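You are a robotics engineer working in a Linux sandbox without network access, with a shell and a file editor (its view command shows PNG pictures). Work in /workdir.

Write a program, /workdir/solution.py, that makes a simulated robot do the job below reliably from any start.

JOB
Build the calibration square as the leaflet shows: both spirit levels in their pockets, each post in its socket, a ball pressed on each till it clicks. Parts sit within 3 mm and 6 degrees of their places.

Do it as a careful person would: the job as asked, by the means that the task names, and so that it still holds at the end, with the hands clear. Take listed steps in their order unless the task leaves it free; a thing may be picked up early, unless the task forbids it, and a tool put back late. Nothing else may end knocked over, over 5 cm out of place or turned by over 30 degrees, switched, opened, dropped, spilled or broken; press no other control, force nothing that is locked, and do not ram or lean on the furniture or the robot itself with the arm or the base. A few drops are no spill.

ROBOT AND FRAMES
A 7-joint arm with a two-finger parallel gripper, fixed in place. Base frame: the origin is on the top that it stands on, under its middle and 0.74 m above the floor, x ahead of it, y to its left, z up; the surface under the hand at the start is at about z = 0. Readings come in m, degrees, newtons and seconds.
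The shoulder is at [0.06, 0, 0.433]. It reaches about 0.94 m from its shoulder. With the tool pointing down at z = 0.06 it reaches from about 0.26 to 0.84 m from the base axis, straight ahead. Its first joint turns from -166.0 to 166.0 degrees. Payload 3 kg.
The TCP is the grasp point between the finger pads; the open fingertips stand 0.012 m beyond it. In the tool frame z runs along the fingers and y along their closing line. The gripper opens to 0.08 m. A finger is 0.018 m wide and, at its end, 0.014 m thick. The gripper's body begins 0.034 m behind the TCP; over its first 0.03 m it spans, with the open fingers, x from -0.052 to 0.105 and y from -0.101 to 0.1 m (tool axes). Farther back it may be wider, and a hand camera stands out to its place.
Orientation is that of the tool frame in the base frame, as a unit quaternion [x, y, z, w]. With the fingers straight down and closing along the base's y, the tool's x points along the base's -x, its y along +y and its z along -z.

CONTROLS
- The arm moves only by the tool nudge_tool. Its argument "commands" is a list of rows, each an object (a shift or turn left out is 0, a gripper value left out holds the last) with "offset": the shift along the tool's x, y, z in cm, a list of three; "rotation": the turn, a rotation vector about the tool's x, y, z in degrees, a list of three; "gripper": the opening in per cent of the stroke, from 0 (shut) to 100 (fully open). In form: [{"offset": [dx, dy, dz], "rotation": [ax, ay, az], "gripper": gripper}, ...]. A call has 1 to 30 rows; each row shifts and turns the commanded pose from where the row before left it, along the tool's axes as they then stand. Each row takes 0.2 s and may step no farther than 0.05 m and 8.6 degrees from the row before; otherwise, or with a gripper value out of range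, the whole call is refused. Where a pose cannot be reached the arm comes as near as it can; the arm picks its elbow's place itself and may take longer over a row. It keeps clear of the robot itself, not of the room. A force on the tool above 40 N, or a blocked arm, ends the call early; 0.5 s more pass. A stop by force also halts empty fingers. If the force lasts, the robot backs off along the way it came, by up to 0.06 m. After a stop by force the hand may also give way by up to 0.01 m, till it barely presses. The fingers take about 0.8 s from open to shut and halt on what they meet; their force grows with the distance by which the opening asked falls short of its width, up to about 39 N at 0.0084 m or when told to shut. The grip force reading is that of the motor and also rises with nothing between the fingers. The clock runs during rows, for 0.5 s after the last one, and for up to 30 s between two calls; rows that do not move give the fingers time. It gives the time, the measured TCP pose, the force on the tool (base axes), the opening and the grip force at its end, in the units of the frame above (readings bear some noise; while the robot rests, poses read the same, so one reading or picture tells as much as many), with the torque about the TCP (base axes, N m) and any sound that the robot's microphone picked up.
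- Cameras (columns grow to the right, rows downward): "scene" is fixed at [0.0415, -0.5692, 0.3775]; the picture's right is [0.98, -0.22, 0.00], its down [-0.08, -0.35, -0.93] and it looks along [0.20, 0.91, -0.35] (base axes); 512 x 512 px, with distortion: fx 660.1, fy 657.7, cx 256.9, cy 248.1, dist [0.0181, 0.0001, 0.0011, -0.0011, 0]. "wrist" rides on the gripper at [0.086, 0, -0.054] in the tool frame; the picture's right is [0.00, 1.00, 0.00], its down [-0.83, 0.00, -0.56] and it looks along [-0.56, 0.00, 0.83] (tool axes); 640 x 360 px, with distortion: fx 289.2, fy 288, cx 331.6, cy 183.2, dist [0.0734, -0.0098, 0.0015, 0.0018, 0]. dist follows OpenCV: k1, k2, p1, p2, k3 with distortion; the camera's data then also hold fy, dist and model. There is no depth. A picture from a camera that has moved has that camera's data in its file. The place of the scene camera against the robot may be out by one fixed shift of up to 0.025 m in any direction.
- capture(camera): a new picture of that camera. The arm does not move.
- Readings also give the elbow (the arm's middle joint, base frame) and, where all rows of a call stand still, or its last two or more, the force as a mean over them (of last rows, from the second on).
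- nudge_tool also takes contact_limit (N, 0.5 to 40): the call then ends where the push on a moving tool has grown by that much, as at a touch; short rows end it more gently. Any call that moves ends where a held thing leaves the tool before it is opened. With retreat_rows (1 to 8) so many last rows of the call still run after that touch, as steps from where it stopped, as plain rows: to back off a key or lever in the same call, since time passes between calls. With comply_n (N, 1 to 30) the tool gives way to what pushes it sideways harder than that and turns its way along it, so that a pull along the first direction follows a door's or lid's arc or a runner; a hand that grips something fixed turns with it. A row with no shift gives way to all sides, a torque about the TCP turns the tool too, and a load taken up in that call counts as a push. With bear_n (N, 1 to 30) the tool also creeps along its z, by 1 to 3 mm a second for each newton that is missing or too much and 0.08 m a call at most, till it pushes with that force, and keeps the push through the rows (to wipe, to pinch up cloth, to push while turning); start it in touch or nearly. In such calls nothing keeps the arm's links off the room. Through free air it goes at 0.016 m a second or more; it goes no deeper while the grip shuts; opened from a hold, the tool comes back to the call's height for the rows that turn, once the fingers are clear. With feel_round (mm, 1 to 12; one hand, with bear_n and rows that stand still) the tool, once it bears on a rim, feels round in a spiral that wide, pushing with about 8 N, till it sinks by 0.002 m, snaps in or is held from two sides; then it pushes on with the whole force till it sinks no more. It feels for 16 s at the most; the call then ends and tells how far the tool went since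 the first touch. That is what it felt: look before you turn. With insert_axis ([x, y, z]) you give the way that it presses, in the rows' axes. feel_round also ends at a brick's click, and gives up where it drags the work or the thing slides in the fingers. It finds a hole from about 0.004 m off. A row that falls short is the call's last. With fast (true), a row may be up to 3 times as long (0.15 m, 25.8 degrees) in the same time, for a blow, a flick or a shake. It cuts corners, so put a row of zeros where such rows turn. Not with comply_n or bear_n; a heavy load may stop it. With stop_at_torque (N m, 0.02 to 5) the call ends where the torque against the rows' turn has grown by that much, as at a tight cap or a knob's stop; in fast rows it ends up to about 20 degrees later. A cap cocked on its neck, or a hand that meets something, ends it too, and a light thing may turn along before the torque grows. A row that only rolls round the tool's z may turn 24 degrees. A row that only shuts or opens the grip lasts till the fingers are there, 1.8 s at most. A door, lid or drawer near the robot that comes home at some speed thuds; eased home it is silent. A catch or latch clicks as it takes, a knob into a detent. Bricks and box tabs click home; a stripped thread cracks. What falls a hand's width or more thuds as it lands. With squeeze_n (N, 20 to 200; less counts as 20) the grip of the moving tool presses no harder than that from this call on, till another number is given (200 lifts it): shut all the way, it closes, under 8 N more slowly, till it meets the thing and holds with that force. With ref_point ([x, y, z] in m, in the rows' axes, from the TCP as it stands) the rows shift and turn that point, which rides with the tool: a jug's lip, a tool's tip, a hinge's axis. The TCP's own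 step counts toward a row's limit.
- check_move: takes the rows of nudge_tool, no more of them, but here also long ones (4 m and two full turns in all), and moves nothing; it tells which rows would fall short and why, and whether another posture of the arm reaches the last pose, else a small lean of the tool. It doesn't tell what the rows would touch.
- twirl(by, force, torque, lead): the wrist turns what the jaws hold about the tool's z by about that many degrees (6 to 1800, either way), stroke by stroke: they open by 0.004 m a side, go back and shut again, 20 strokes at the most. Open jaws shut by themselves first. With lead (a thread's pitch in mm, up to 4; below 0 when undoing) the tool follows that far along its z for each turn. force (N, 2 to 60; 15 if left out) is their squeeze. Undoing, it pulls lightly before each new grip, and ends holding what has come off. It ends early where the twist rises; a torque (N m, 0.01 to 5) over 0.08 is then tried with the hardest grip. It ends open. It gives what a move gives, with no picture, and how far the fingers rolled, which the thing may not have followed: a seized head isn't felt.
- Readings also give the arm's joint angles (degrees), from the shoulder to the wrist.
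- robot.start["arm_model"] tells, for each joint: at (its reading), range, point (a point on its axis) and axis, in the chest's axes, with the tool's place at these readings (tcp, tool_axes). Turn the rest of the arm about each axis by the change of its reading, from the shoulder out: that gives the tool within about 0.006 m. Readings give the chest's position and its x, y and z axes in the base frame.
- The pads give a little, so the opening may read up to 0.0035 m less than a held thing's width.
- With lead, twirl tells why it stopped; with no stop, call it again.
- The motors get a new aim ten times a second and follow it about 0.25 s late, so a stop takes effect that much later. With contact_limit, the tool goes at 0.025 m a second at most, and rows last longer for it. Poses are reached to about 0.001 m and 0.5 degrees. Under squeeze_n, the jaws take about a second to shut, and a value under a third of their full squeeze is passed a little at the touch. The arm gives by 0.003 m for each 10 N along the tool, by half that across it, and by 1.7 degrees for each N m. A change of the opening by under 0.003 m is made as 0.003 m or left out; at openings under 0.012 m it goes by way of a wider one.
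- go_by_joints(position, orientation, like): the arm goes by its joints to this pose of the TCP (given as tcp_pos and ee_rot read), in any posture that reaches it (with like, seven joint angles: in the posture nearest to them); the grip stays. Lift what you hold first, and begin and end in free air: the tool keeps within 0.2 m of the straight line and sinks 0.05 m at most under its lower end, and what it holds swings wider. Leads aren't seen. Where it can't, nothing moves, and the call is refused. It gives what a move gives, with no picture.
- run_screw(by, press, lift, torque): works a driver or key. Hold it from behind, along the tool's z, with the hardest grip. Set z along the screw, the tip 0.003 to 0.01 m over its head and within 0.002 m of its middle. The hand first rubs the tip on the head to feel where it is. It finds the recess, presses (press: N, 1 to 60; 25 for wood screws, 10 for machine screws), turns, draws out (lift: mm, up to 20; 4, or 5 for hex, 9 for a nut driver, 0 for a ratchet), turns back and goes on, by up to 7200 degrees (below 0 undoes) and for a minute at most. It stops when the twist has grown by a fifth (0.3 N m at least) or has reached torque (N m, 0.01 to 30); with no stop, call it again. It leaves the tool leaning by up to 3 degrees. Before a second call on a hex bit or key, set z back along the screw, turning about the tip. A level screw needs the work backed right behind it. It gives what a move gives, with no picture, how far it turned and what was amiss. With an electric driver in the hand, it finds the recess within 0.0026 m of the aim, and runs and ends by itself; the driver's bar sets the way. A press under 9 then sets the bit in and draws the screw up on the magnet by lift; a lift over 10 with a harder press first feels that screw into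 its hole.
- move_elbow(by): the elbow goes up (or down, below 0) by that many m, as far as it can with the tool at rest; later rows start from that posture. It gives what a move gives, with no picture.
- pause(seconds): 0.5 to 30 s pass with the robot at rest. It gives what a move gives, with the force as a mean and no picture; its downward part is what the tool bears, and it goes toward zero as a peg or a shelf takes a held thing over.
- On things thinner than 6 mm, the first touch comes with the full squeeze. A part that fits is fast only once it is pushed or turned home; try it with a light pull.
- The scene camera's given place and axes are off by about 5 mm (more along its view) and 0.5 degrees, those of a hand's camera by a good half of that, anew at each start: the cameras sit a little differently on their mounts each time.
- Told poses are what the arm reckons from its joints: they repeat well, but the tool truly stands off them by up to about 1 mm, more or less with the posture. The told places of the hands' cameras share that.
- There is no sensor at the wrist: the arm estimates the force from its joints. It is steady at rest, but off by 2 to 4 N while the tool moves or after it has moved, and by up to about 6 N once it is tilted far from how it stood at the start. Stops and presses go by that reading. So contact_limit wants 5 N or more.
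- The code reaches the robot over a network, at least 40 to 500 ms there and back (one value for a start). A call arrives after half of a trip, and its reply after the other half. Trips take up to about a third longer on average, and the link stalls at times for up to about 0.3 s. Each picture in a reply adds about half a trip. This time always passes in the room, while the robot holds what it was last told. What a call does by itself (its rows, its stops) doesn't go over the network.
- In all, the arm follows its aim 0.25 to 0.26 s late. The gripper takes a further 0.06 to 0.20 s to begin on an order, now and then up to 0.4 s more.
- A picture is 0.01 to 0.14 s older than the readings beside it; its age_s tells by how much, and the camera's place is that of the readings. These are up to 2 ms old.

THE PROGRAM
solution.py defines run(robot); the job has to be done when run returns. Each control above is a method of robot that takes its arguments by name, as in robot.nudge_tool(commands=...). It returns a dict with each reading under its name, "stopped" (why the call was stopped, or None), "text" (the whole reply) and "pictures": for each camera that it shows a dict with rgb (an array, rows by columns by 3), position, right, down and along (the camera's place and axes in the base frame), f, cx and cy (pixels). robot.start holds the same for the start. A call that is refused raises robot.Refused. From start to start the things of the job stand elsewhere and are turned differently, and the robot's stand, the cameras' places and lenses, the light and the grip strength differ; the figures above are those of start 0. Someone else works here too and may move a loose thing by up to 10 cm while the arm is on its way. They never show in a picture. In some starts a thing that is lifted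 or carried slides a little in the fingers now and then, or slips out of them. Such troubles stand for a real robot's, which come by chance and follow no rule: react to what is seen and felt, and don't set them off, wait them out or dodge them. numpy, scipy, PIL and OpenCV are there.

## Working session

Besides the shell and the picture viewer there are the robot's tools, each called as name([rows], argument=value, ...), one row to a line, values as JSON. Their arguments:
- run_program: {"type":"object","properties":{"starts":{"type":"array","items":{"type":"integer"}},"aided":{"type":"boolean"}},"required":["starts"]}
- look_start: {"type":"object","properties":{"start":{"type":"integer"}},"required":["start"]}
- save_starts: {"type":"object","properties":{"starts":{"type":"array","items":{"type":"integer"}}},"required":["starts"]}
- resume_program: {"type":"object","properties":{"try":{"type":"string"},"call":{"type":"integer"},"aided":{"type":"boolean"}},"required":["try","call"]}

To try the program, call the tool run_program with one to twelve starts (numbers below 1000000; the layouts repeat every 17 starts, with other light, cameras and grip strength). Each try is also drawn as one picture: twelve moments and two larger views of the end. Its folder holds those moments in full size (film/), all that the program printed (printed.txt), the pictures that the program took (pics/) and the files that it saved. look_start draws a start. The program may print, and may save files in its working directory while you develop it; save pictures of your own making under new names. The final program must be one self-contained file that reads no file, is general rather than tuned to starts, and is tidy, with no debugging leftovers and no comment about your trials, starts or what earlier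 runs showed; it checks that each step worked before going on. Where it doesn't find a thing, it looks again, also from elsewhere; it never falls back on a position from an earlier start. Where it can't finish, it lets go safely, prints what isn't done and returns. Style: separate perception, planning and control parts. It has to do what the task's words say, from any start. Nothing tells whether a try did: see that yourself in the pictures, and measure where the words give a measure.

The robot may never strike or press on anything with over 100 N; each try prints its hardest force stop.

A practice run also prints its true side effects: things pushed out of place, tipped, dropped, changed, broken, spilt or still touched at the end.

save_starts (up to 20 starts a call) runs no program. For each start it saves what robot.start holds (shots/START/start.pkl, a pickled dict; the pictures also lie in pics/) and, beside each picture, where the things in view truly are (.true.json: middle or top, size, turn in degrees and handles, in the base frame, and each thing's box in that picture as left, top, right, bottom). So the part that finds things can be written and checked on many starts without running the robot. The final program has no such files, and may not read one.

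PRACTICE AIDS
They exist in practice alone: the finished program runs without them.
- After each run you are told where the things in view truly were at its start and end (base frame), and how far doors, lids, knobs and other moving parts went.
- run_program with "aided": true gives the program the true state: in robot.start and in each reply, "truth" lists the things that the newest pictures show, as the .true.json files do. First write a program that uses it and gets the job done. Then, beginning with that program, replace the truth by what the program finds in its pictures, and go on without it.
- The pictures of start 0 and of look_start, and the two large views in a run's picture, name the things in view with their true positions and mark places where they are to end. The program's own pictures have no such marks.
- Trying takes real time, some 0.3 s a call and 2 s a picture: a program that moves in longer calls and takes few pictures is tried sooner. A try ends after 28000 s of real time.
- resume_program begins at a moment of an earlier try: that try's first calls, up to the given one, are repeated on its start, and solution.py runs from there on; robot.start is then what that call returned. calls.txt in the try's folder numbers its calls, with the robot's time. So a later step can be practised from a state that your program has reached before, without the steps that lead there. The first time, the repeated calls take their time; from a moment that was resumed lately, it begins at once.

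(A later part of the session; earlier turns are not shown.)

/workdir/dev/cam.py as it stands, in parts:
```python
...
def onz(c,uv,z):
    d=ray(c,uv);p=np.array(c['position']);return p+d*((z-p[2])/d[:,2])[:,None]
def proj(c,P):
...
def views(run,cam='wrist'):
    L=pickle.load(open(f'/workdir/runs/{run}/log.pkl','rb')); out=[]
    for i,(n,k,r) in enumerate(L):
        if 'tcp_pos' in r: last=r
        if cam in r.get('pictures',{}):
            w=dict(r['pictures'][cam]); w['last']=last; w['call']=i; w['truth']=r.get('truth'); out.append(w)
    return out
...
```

View /workdir/dev/a.png

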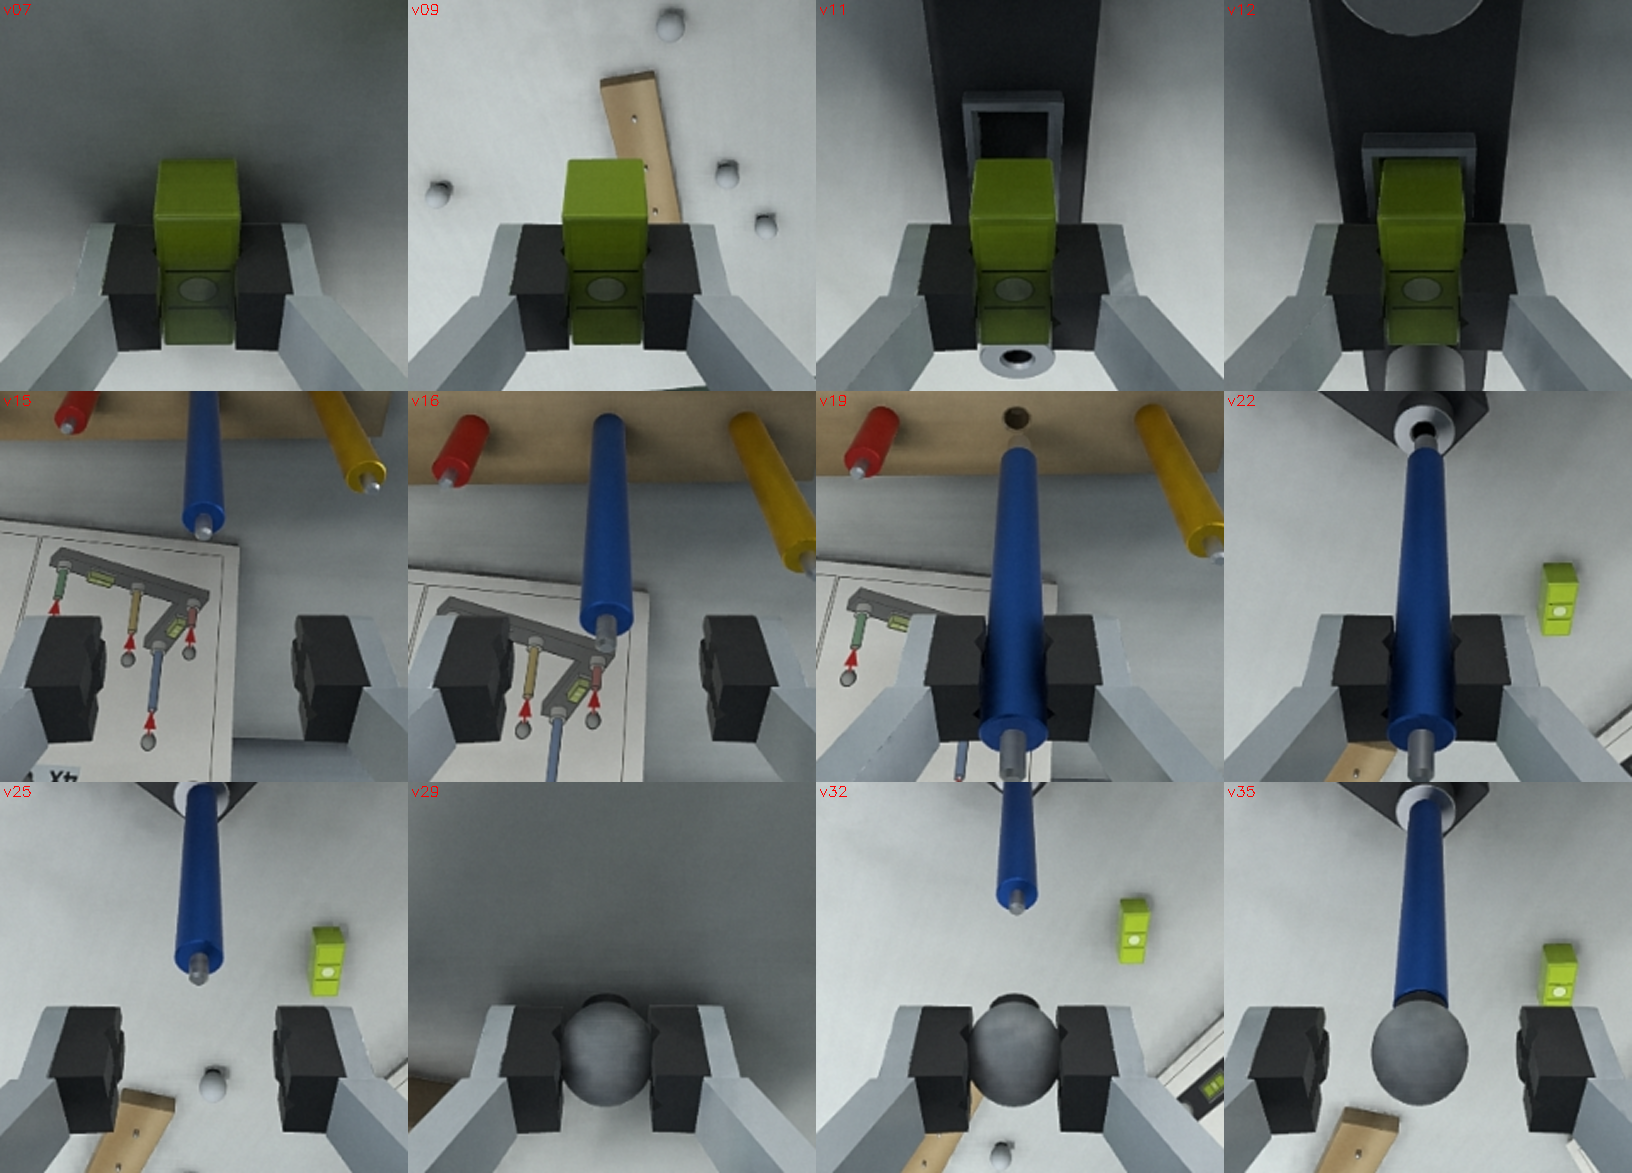

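```bash
cd /workdir
cd dev; cat > src/10_geometry.py <<'E'
"""Builds the calibration square: two spirit levels, four posts, four marker balls.

The file has five parts: geometry (the robot and the parts as they are made), perception,
planning, control, and the job that ties them together. Lengths are in metres, poses are
4 x 4 matrices in the base frame, and angles are in radians unless a name says otherwise.
"""
from collections import namedtuple
from dataclasses import dataclass, field
from itertools import combinations, product

import cv2
import numpy as np
from scipy.spatial.transform import Rotation

# =============================================================================================
# Geometry
# =============================================================================================

EX, EY, UP = np.eye(3)


def unit(v):
    return v / np.maximum(np.linalg.norm(v, axis=-1, keepdims=True), 1e-12)


def pose(position=(0, 0, 0), turn=(0, 0, 0)):
    """The pose with this origin and rotation vector."""
    T = np.eye(4)
    T[:3, :3] = Rotation.from_rotvec(np.asarray(turn, float)).as_matrix()
    T[:3, 3] = position
    return T


def flat_pose(x, y, z, yaw):
    return pose((x, y, z), yaw * UP)


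def shifted(T, shift):
    """The pose(s) T moved along the base's axes."""
    T = T.copy()
    T[..., :3, 3] += shift
    return T


def displaced(T, change):
    """T shifted by change[:3] and turned about its own origin by change[3:], in outer axes."""
    moved = pose(T[:3, 3] + change[:3], change[3:6])
    moved[:3, :3] = moved[:3, :3] @ T[:3, :3]
    return moved


def apply(T, points):
    return np.asarray(points) @ T[:3, :3].T + T[:3, 3]


def inverse(T):
    return np.linalg.inv(T)


def yaw_of(T):
    return np.arctan2(T[1, 0], T[0, 0])


def lean_of(T):
    """The angle between the z axis of T and the vertical."""
    return np.arccos(np.clip(T[..., 2, 2], -1, 1))


def turn_between(A, B):
    """The rotation vector from pose A to pose B, in the axes of A."""
    return Rotation.from_matrix(A[:3, :3].T @ B[:3, :3]).as_rotvec()


def gap_between(A, B):
    return float(np.linalg.norm(A[:3, 3] - B[:3, 3]))


def pose_along(position, axis):
    """A pose whose z axis is `axis` and whose y axis is level."""
    axis = unit(np.asarray(axis, float))
    return pose(position, np.arctan2(axis[1], axis[0]) * UP) @ pose(turn=np.arccos(np.clip(axis[2], -1, 1)) * EY)


def tool_pose(position, yaw, tilt=0.0):
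    """Fingers down, the camera on the side `yaw`; a positive tilt raises the camera over the TCP."""
    return pose(position, yaw * UP) @ pose(turn=np.pi * EX) @ pose(turn=tilt * EY)


class Boxes:
    """A set of oriented boxes: poses (..., n, 4, 4) and half sizes (n, 3)."""

    def __init__(self, poses=(), halves=()):
        self.poses = np.asarray(poses, float) if len(poses) else np.zeros((0, 4, 4))
        self.halves = np.asarray(halves, float).reshape(-1, 3)

    @classmethod
    def spanning(cls, *spans):
        """Boxes from their ((x0, x1), (y0, y1), (z0, z1)) extents."""
        spans = np.sort(np.asarray(spans, float), axis=2)
        return cls([pose(span.mean(1)) for span in spans], np.diff(spans, axis=2) / 2)

    def __add__(self, other):
        return Boxes(np.concatenate([self.poses, other.poses], axis=-3), np.vstack([self.halves, other.halves]))

    def at(self, T):
        """These boxes, carried by the pose or the stack of poses T."""
        return Boxes(T[..., None, :, :] @ self.poses, self.halves)

    def grown(self, margin):
        return Boxes(self.poses, self.halves + margin)

    def corners(self):
        signs = np.array(list(product((-1, 1), repeat=3)))
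        return np.array([apply(T, signs * half) for T, half in zip(self.poses, self.halves)])

    def distance(self, points):
        """From each point to the nearest box."""
        nearest = np.full(len(points), np.inf)
        for T, half in zip(self.poses, self.halves):
            outside = np.abs((points - T[:3, 3]) @ T[:3, :3]) - half
            nearest = np.minimum(nearest, np.linalg.norm(np.maximum(outside, 0), axis=1))
        return nearest

    def hide(self, eye, points):
        """Whether a box stands between the eye and each point."""
        hidden = np.zeros(len(points), bool)
        for T, half in zip(self.poses, self.halves):
            start = (eye - T[:3, 3]) @ T[:3, :3]
            way = (points - eye) @ T[:3, :3] + 1e-12
            low, high = (-half - start) / way, (half - start) / way
            enter, leave = np.minimum(low, high).max(1), np.maximum(low, high).min(1)
            hidden |= (enter < leave) & (enter < 1) & (leave > 0)
        return hidden


# ----- The robot -----

SHOULDER = np.array([0.06, 0.0, 0.433])
JOINT_RANGE = np.radians([[-164, 164], [-99, 99], [-164, 164], [6, 174], [-164, 164], [-33, 179], [-209, 119]])
JOINT_SIGN = np.array([1, 1, 1, -1, 1, -1, 1])
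JOINT_ZERO = np.radians([0, 0, 0, 0, 0, 180, 45])
LINKS = [(0, 0, 0), (0, 0, -90), (0, 0.316, 90), (0.0825, 0, 90), (-0.0825, 0.384, -90), (0, 0, 90), (0.088, 0, 90)]
WRIST_TO_TCP = 0.207
STROKE = 0.08
FINGERTIP = 0.012
CAMERA_IN_TOOL = pose((0.086, 0, -0.054), np.radians(-34.2) * EY) @ pose(turn=np.pi / 2 * UP)

STAND = Boxes.spanning(((-0.2, 0.151), (-0.122, 0.217), (0.068, 0.101)),
                       ((-0.08, 0.08), (-0.08, 0.08), (0, 0.07)),
                       ((-0.02, 0.135), (-0.15, 0.085), (0.1, 0.25)),
                       ((-0.01, 0.13), (-0.07, 0.07), (0.25, 0.5)),
                       ((-0.2, -0.11), (0.12, 0.21), (0.1, 1.2)))
PALM = Boxes.spanning(((-0.022, 0.022), (-0.102, 0.102), (-0.06, -0.034)),
                      ((-0.031, 0.031), (-0.103, 0.103), (-0.11, -0.06)),
                      ((-0.052, -0.02), (-0.016, 0.016), (-0.082, -0.038)),
                      ((-0.044, 0.044), (-0.095, 0.095), (-0.15, -0.1)),
                      ((-0.046, 0.046), (-0.046, 0.046), (-0.26, -0.15))) \
    + Boxes([pose((0.088, 0, -0.064), np.radians(-34.2) * EY), pose((0.055, 0, -0.08), np.radians(-22) * EY)],
            [(0.015, 0.016, 0.012), (0.028, 0.006, 0.005)])


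def finger_boxes(opening):
    spans = []
    for side in (-1, 1):
        pad = side * opening / 2
        spans += [((-0.009, 0.009), (pad, pad + side * 0.0145), (-0.011, FINGERTIP)),
                  ((-0.01, 0.01), (pad + side * 0.005, pad + side * 0.02), (-0.021, -0.011)),
                  ((-0.0105, 0.0105), (pad + side * 0.01, pad + side * 0.0265), (-0.036, -0.021))]
    return Boxes.spanning(*spans)


E
cat > src/20_views.py <<'E'
# =============================================================================================
# Perception
# =============================================================================================

Outline = namedtuple("Outline", "points shade")


class View:
    """One picture of the wrist camera. `mount` is the camera's error on its mount, which all views share."""

    def __init__(self, picture, mount, opening):
        self.rgb = picture["rgb"].astype(np.float32)
        self.told = np.eye(4)
        self.told[:3, :3] = np.column_stack([picture[axis] for axis in ("right", "down", "along")])
        self.told[:3, 3] = picture["position"]
        self.focal = np.array([picture["f"], picture.get("fy", picture["f"])])
        self.centre = np.array([picture["cx"], picture["cy"]])
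        self.dist = np.asarray(picture.get("dist", np.zeros(5)), float)
        self.size = np.array(self.rgb.shape[1::-1])
        self.mount = mount
        self.tool = self.told @ inverse(CAMERA_IN_TOOL)
        self.fingers = finger_boxes(opening).at(self.tool)
        self.shades = {}

    @property
    def camera(self):
        return self.told @ pose(self.mount[:3], self.mount[3:])

    @property
    def eye(self):
        return self.camera[:3, 3]

    def project(self, points, camera=None):
        """The pixels of points; far outside the picture for those that the lens does not take in."""
        camera = self.camera if camera is None else camera
        local = (points - camera[:3, 3]) @ camera[:3, :3]
        depth = np.maximum(local[..., 2], 1e-3)
        x, y = np.clip(local[..., 0] / depth, -1.6, 1.6), np.clip(local[..., 1] / depth, -1.6, 1.6)
        k1, k2, p1, p2, k3 = self.dist
        r2 = x * x + y * y
        radial = 1 + r2 * (k1 + r2 * (k2 + r2 * k3))
        bent = np.stack([x * radial + 2 * p1 * x * y + p2 * (r2 + 2 * x * x),
                         y * radial + p1 * (r2 + 2 * y * y) + 2 * p2 * x * y], axis=-1)
        return np.where(local[..., 2:] > 1e-3, bent * self.focal + self.centre, -1e3)

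    def rays(self, pixels):
        matrix = np.array([[self.focal[0], 0, self.centre[0]], [0, self.focal[1], self.centre[1]], [0, 0, 1]])
        flat = cv2.undistortPoints(np.asarray(pixels, float).reshape(-1, 1, 2), matrix, self.dist).reshape(-1, 2)
        return unit(np.column_stack([flat, np.ones(len(flat))]) @ self.camera[:3, :3].T)

    def on_plane(self, pixels, z):
        rays, eye = self.rays(pixels), self.eye
        return eye + rays * ((z - eye[2]) / np.minimum(rays[:, 2], -1e-3))[:, None]

    def in_picture(self, pixels, border=3):
        return ((pixels > border) & (pixels < self.size - 1 - border)).all(-1)

    def sees(self, points, blockers=Boxes(), border=3):
        seen = self.in_picture(self.project(points), border)
        seen[seen] = ~(blockers + self.fingers.grown(0.0008)).hide(self.eye, points[seen])
        return seen

    def shade(self, name):
        """A grey picture in which things of the named kind are brighter than what surrounds them."""
        if name not in self.shades:
            self.shades[name] = SHADES[name](*np.moveaxis(self.rgb, 2, 0)).astype(np.float32)
        return self.shades[name]


SHADES = {
    "light": lambda r, g, b: (r + g + b) / 3,
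    "dark": lambda r, g, b: -(r + g + b) / 3,
    "red": lambda r, g, b: r - 1.3 * g + 0.3 * b,
    "green": lambda r, g, b: g - (r + b) / 2,
    "blue": lambda r, g, b: b - (r + g) / 2,
    "yellow": lambda r, g, b: np.maximum((r + g) / 2 - 1.5 * b, 0),
    "lime": lambda r, g, b: g - b,
    "wood": lambda r, g, b: r - b,
}


def sample(image, pixels):
    """The image's values at these pixels, of any shape (..., 2)."""
    flat = pixels.reshape(-1, 2).astype(np.float32)
    padded = np.vstack([flat, np.zeros((-len(flat) % 1024 or 1024 * (not len(flat)), 2), np.float32)])
    values = cv2.remap(image, padded.reshape(-1, 1024, 2), None, cv2.INTER_LINEAR, borderMode=cv2.BORDER_REPLICATE)
    return values.reshape((-1,) + image.shape[2:])[:len(flat)].reshape(pixels.shape[:-1] + image.shape[2:])


def contour(view, points, T, spacing=2.0):
    """Points on the silhouette of a convex body at T, in the body's axes, and their outward normals in the picture."""
    local = apply(inverse(view.camera) @ T, points)
    if local[:, 2].min() < 0.01:
        return np.zeros((0, 3)), np.zeros((0, 2))
    flat = local[:, :2] / local[:, 2:] * view.focal
    ring = cv2.convexHull(flat.astype(np.float32), returnPoints=False)[:, 0]
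    ring = np.append(ring, ring[0])
    run = np.append(0, np.cumsum(np.linalg.norm(np.diff(flat[ring], axis=0), axis=1)))
    count = int(np.clip(run[-1] / spacing, 12, 160))
    stops = (np.arange(count) + 0.5) * run[-1] / count
    here, before, after = (np.column_stack([np.interp(stops + step, run, points[ring, k], period=run[-1]) for k in range(3)])
                           for step in (0, -0.7, 0.7))
    along = unit(view.project(apply(T, after)) - view.project(apply(T, before)))
    return here, np.column_stack([along[:, 1], -along[:, 0]])


def edge_offsets(view, shade, pixels, normals, reach):
    """How far along its normal each pixel lies from the best edge within `reach`, and that edge's contrast."""
    steps = np.arange(-reach - 1, reach + 1.01, 0.5)
    across = pixels[:, None] + steps[:, None] * normals[:, None]
    aside = normals[:, None, ::-1] * (0.7, -0.7)
    image = view.rgb if shade == "any" else view.shade(shade)
    profile = (sample(image, across - aside) + sample(image, across) + sample(image, across + aside)) / 3
    fall = profile[:, :-3] - profile[:, 3:]
    fall = np.sqrt((fall ** 2).mean(2)) if shade == "any" else fall
    middles = steps[:-3] + 0.75
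    peaks = (fall[:, 1:-1] >= fall[:, :-2]) & (fall[:, 1:-1] > fall[:, 2:])
    merit = np.where(peaks, fall[:, 1:-1], 0) / (1 + (middles[1:-1] / reach) ** 2)
    rows, best = np.arange(len(pixels)), merit.argmax(1) + 1
    left, top, right = fall[rows, best - 1], fall[rows, best], fall[rows, best + 1]
    fraction = np.clip(0.5 * (left - right) / np.minimum(left - 2 * top + right, -1e-6), -0.5, 0.5)
    return middles[best] + 0.5 * fraction, np.where(peaks[rows, best - 1], top, 0)


Fit = namedtuple("Fit", "pose support seen")


def fit_outlines(views, outlines, start, spread, blockers=Boxes(), reaches=(6, 4, 2.5, 2, 2), calibrate=False, axes=np.eye(3)):
    """Moves a body from the pose `start` till its outlines lie on the edges in the views.

    `spread` tells how far it may well be from there: shifts along and turns about `axes`. With
    `calibrate` the camera's mount is fitted too. The support is the share of the visible outline
    that has an edge under it; `seen` is the share of the outline that is visible.
    """
    mount = views[0].mount
    scale = np.concatenate([spread, MOUNT_SPREAD if calibrate else np.zeros(6), [0.4]])
    state = np.concatenate([np.zeros(6), mount, [0.0]])
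    free = np.flatnonzero(scale)

    def body(s):
        return displaced(start, np.concatenate([axes @ s[:3], axes @ s[3:6]]))

    def misses(s):
        T, error = body(s), pose(s[6:9], s[9:12])
        return np.concatenate([((view.project(apply(T, points), view.told @ error) - found) * normals).sum(1) + s[12]
                               for view, points, found, normals in edges])

    support = seen = 0.0
    for reach in reaches:
        T, edges, contrasts, total = body(state), [], [], 0
        for view in views:
            rows = []
            for outline in outlines:
                points, normals = contour(view, outline.points, T)
                total += len(points)
                visible = view.sees(apply(T, points), blockers)
                if visible.any():
                    points, normals = points[visible], normals[visible]
                    pixels = view.project(apply(T, points))
                    offsets, contrast = edge_offsets(view, outline.shade, pixels, normals, reach)
                    rows.append((points, pixels + offsets[:, None] * normals, normals))
                    contrasts.append(contrast)
            if rows:
                edges.append((view, *map(np.vstack, zip(*rows))))
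        if sum(map(len, contrasts)) < 10:
            return Fit(start, 0.0, 0.0)
        contrast = np.concatenate(contrasts)
        trust = np.clip((contrast - EDGE_CONTRAST / 2) / (2 * EDGE_CONTRAST), 0, 1)
        for _ in range(3):
            miss = misses(state)
            slopes = np.column_stack([(misses(state + 1e-3 * scale[k] * np.eye(13)[k]) - miss) / 1e-3 for k in free])
            weight = trust / (1 + (miss / (reach / 4)) ** 2) / EDGE_NOISE ** 2
            normal = slopes.T @ (slopes * weight[:, None]) + np.eye(len(free))
            state[free] -= scale[free] * np.linalg.solve(normal, slopes.T @ (weight * miss) + state[free] / scale[free])
            mount[:] = state[6:12]
        support = float(np.mean((np.abs(misses(state)) < 1.0) & (contrast > EDGE_CONTRAST)))
        seen = len(contrast) / total
    return Fit(body(state), support, seen)


MOUNT_SPREAD = np.array([0.004] * 3 + [0.007] * 3)
EDGE_CONTRAST = 3.0
EDGE_NOISE = 1.0


E
cat > meas.py <<'E'
exec(open('src/10_geometry.py').read()); exec(open('src/20_views.py').read())
import cam
def circ(r,z,x=0,y=0,n=32):
    a=np.arange(n)*2*np.pi/n; return np.c_[x+r*np.cos(a),y+r*np.sin(a),np.full(n,z)]
def rect(cx,cy,hx,hy,z): return np.array([[cx+i*hx,cy+j*hy,z] for i in(-1,1) for j in (-1,1)])
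SK=[(0,0),(.095,0),(.22,0),(0,.135)]
def frame_out(rh=.0045,ro=.011,zt=.032):
    return [Outline(circ(rh,zt,*s),'dark') for s in SK]+[Outline(circ(ro,zt,*s),'light') for s in SK]
def load(run):
    m=np.zeros(6); return [View(v,m,v['last']['grip_width']) for v in cam.views(run)],m
def draw(v,outs,T,s=3,img=None):
    im=cv2.resize(np.clip((v.rgb/255)**.7*290,0,255).astype(np.uint8),None,fx=s,fy=s,interpolation=cv2.INTER_CUBIC) if img is None else img
    for o in outs:
        p,n=contour(v,o.points,T)
        for u in v.project(apply(T,p)): cv2.circle(im,tuple(np.round((u+.5)*s-.5).astype(int)),1,(255,0,0),-1)
    return im
if __name__=='__main__':
  for run,c,yaw,sel in (('004_start0',(.214,.32),-150,range(10)),('006_start12',(.388,.15),-20,range(1,4))):
    V,m=load(run); V0=V; V=[V[i] for i in sel]
    T0=flat_pose(*c,0,np.radians(yaw))@pose((-.11,-.0675,0))
    for rh,ro in ((.0045,.011),(.0042,.0108),(.004,.0105)):
        m[:]=0
        f=fit_outlines(V,frame_out(rh,ro),T0,[.01,.01,.001,0,0,.05],reaches=(10,8,6,4,3,2,2),calibrate=True)
        print(rh,ro,f.support,f.seen,f.pose[:3,3],T0[:3,3],np.degrees(yaw_of(f.pose)),m[:3]*1000,np.degrees(m[3:]))
    T=f.pose
    for name,o,c0 in (('rim long',rect(0,0,.0235,.011,0),(.1575,0)),('rim short',rect(0,0,.011,.0235,0),(0,.0675)),('in long',rect(0,0,.0205,.008,0),(.1575,0)),('in short',rect(0,0,.008,.0205,0),(0,.0675))):
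        g=fit_outlines(V,[Outline(o,'light' if 'rim' in name else 'dark')],T@pose((*c0,.023)),[.003,.003,.003,0,0,0],reaches=(3,2,2))
        print(name,g.support,(inverse(T)@g.pose)[:3,3]*1000)
  im=draw(V0[12],frame_out()+[Outline(rect(.1575,0,.0235,.011,.024),'')],T,4)[500:1440,900:1700]
  im2=draw(V0[11],frame_out()+[Outline(rect(.1575,0,.0235,.011,.024),'')],T,4)[500:1440,900:1700]
  cv2.imwrite('a.png',np.hstack([im2,im])[...,::-1])
E
python3 meas.py
```

```text
0.0045 0.011 0.8334142787761049 0.8289049919484702 [ 0.2754  0.4342 -0.0011] [0.2755 0.4335 0.    ] -150.01565989748255 [ 1.6285  0.7671 -4.6747] [-0.1103 -0.0091  0.3403]
0.0042 0.0108 0.839 0.8288437629506838 [ 0.2754  0.4342 -0.0011] [0.2755 0.4335 0.    ] -149.9839418177661 [ 1.64    0.8873 -4.6647] [-0.0815 -0.011   0.3109]
0.004 0.0105 0.8027950310559007 0.8284734133790738 [ 0.2753  0.4342 -0.001 ] [0.2755 0.4335 0.    ] -149.96427095061304 [ 1.6779  1.082  -4.7087] [-0.05   -0.0151  0.2919]
rim long 0.9342984409799554 [158.0722   0.1678  23.2372]
rim short 0.9391424619640387 [-0.0638 68.147  23.3556]
in long 0.9644268774703557 [158.0476   0.1713  22.1954]
in short 0.9915824915824916 [ 0.0142 68.1159 22.4145]
0.0045 0.011 0.8684603886397608 0.9356643356643357 [ 0.2601  0.1235 -0.0005] [0.2615 0.1242 0.    ] -19.607575961353145 [ 1.433   1.8447 -2.1432] [-0.0582  0.2661 -0.2812]
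0.0042 0.0108 0.8670788253477589 0.934971098265896 [ 0.2601  0.1236 -0.0005] [0.2615 0.1242 0.    ] -19.60541674282369 [ 1.5493  2.0348 -2.203 ] [-0.0141  0.2395 -0.285 ]
0.004 0.0105 0.8459069020866774 0.9326347305389222 [ 0.2601  0.1236 -0.0004] [0.2615 0.1242 0.    ] -19.616365766460817 [ 1.7099  2.3779 -2.2245] [ 0.0648  0.2054 -0.2741]
rim long 1.0 [157.8312   0.0177  23.5061]
rim short 0.99609375 [-0.052  68.0133 23.3814]
in long 0.9836956521739131 [157.8948  -0.0359  22.3408]
in short 1.0 [ 0.0855 68.0427 22.3539]
```

View /workdir/dev/a.png

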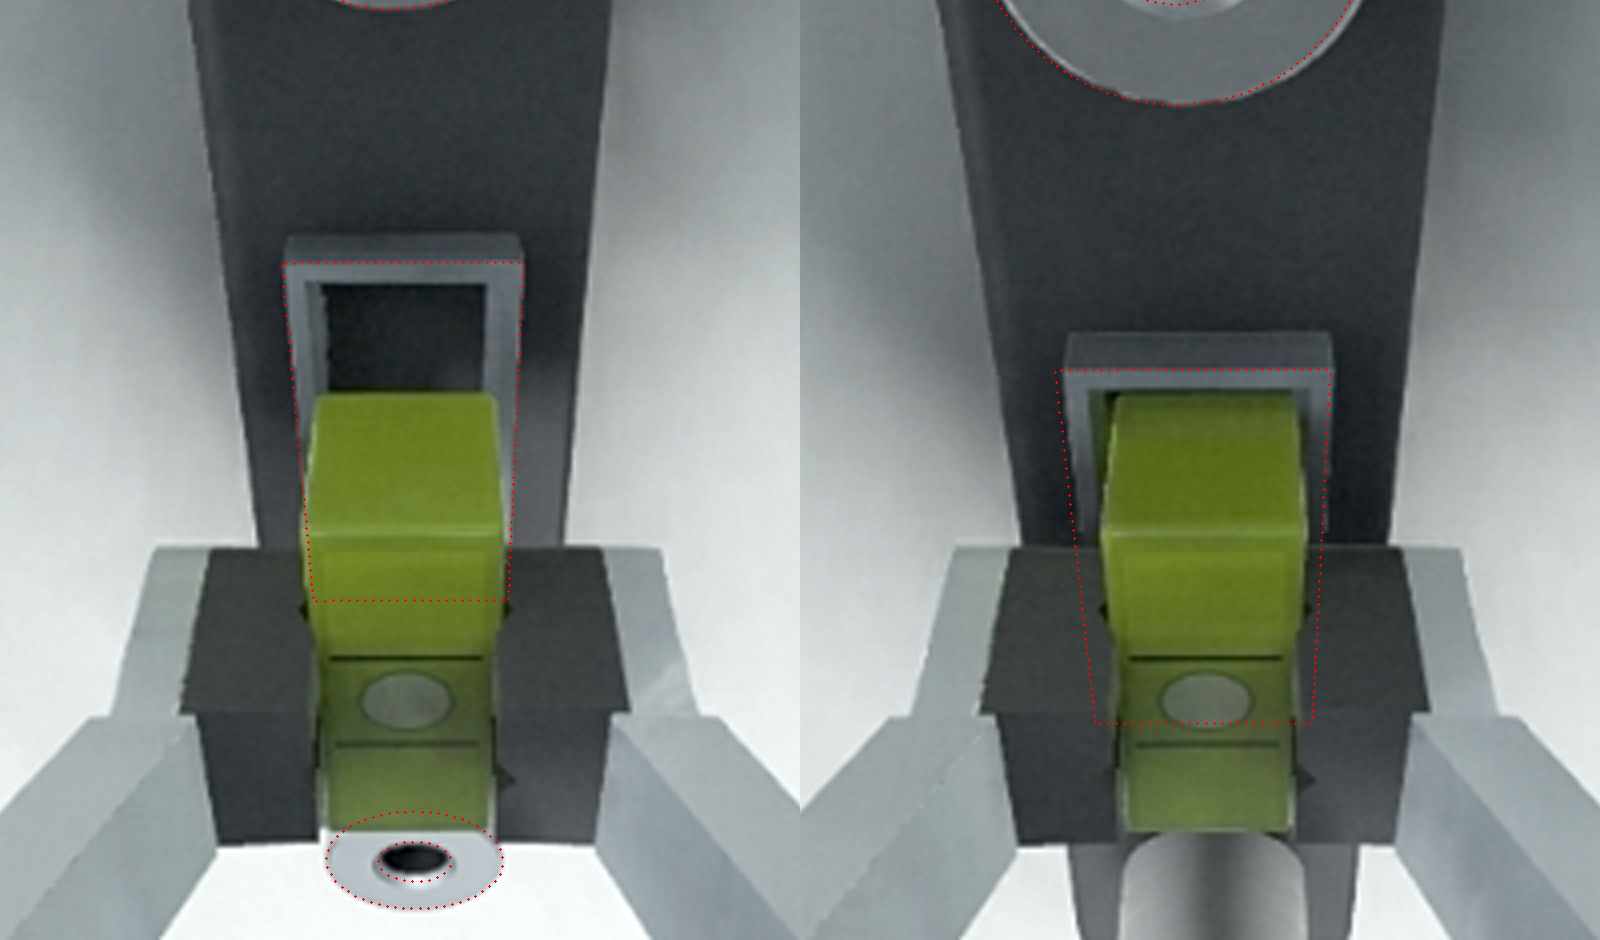

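```bash
cd /workdir/dev; cat > meas2.py <<'E'
from meas import *
V,m=load('006_start12'); m[:]=np.r_[np.array([1.5,1.9,-2.15])/1000,np.radians([-.04,.25,-.28])]
def rect_side(v,O,xr,zr,s=.0001):
    # rectify on the vertical plane through O that faces the camera
    d=O-v.eye; d[2]=0; d=unit(d); ex=np.cross(d,UP)
    X,Z=np.meshgrid(np.arange(*xr,s),np.arange(zr[1],zr[0],-s))
    return np.clip((sample(v.rgb,v.project(O+X[...,None]*ex+Z[...,None]*UP))/255)**.7*290,0,255).astype(np.uint8)
def body(L,r=.006): return np.vstack([circ(r,0),circ(r,L)])
for L in (.089,.09,.091):
    f=fit_outlines([V[i] for i in (24,25,32,33)],[Outline(body(L),'blue')],pose((.307,.251,.032)),[.003,.003,.002,.02,.02,0]); print(L,f.support,f.pose[:3,3],f.pose[:3,2])
T=f.pose
def sph(r):
    k=np.arange(700)+.5; z=1-2*k/700; a=k*2.399963; return r*np.c_[np.sqrt(1-z*z)*np.cos(a),np.sqrt(1-z*z)*np.sin(a),z]
for r in (.0094,.0095,.0096):
    g=fit_outlines([V[i] for i in (26,27,28)],[Outline(sph(r),'any')],pose((.519,.335,.0105)),[.003,.003,.003,0,0,0]); print(r,g.support,g.pose[:3,3])
    g=fit_outlines([V[i] for i in (35,36)],[Outline(sph(r),'any')],pose((.307,.251,.132)),[.003,.003,.003,0,0,0]); print(r,g.support,g.pose[:3,3])
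ims=[]
im=draw(V[33],[Outline(body(.09),''),Outline(np.vstack([circ(.0022,.09),circ(.0022,.0955),circ(.001,.097)]),'')],T,8); u=V[33].project(apply(T,[0,0,.09]))*8; ims.append(im[int(u[1])-250:int(u[1])+250,int(u[0])-200:int(u[0])+200])
v=V[20]; h=fit_outlines([v],[Outline(body(.09),'blue')],pose(v.tool[:3,3]-[0,0,.08]),[.003,.003,.003,.02,.02,0]); print(h.support,h.pose[:3,3]-v.tool[:3,3],h.pose[:3,2])
im=draw(v,[Outline(body(.09),''),Outline(np.vstack([circ(.0038,0),circ(.0038,-.011),circ(.0025,-.013)]),''),Outline(np.vstack([circ(.0022,.09),circ(.0022,.0955),circ(.001,.097)]),'')],h.pose,8)
for z in (0,.088):
    u=v.project(apply(h.pose,[0,0,z]))*8; ims.append(im[int(u[1])-250:int(u[1])+250,int(u[0])-200:int(u[0])+200])
v=V[35]; im=draw(v,[Outline(sph(.0095),''),Outline(np.vstack([circ(.0055,-.0105),circ(.0055,-.007)]),'')],g.pose,8); u=v.project(g.pose[:3,3])*8; ims.append(im[int(u[1])-300:int(u[1])+200,int(u[0])-250:int(u[0])+250])
ims=[cv2.copyMakeBorder(i,0,500-i.shape[0],0,0,0) for i in ims]
cv2.imwrite('a.png',np.hstack(ims)[...,::-1])
E
python3 meas2.py
```

```text
0.089 0.9686888454011742 [0.3056 0.2507 0.0326] [0.0069 0.0066 1.    ]
0.09 0.9686888454011742 [0.306  0.2509 0.0316] [0.0014 0.0045 1.    ]
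0.091 0.9686274509803922 [0.3065 0.251  0.0307] [-0.0044  0.0026  1.    ]
0.0094 0.9223744292237442 [0.517  0.3351 0.0107]
0.0094 0.9874213836477987 [0.3053 0.2507 0.1337]
0.0095 0.9459459459459459 [0.5171 0.3351 0.0106]
0.0095 0.99375 [0.3055 0.2507 0.1336]
0.0096 0.9641255605381166 [0.5172 0.3352 0.0105]
0.0096 0.9753086419753086 [0.3056 0.2508 0.1335]
0.9557522123893806 [-0.0003  0.0013 -0.0812] [-0.0011  0.0016  1.    ]
```

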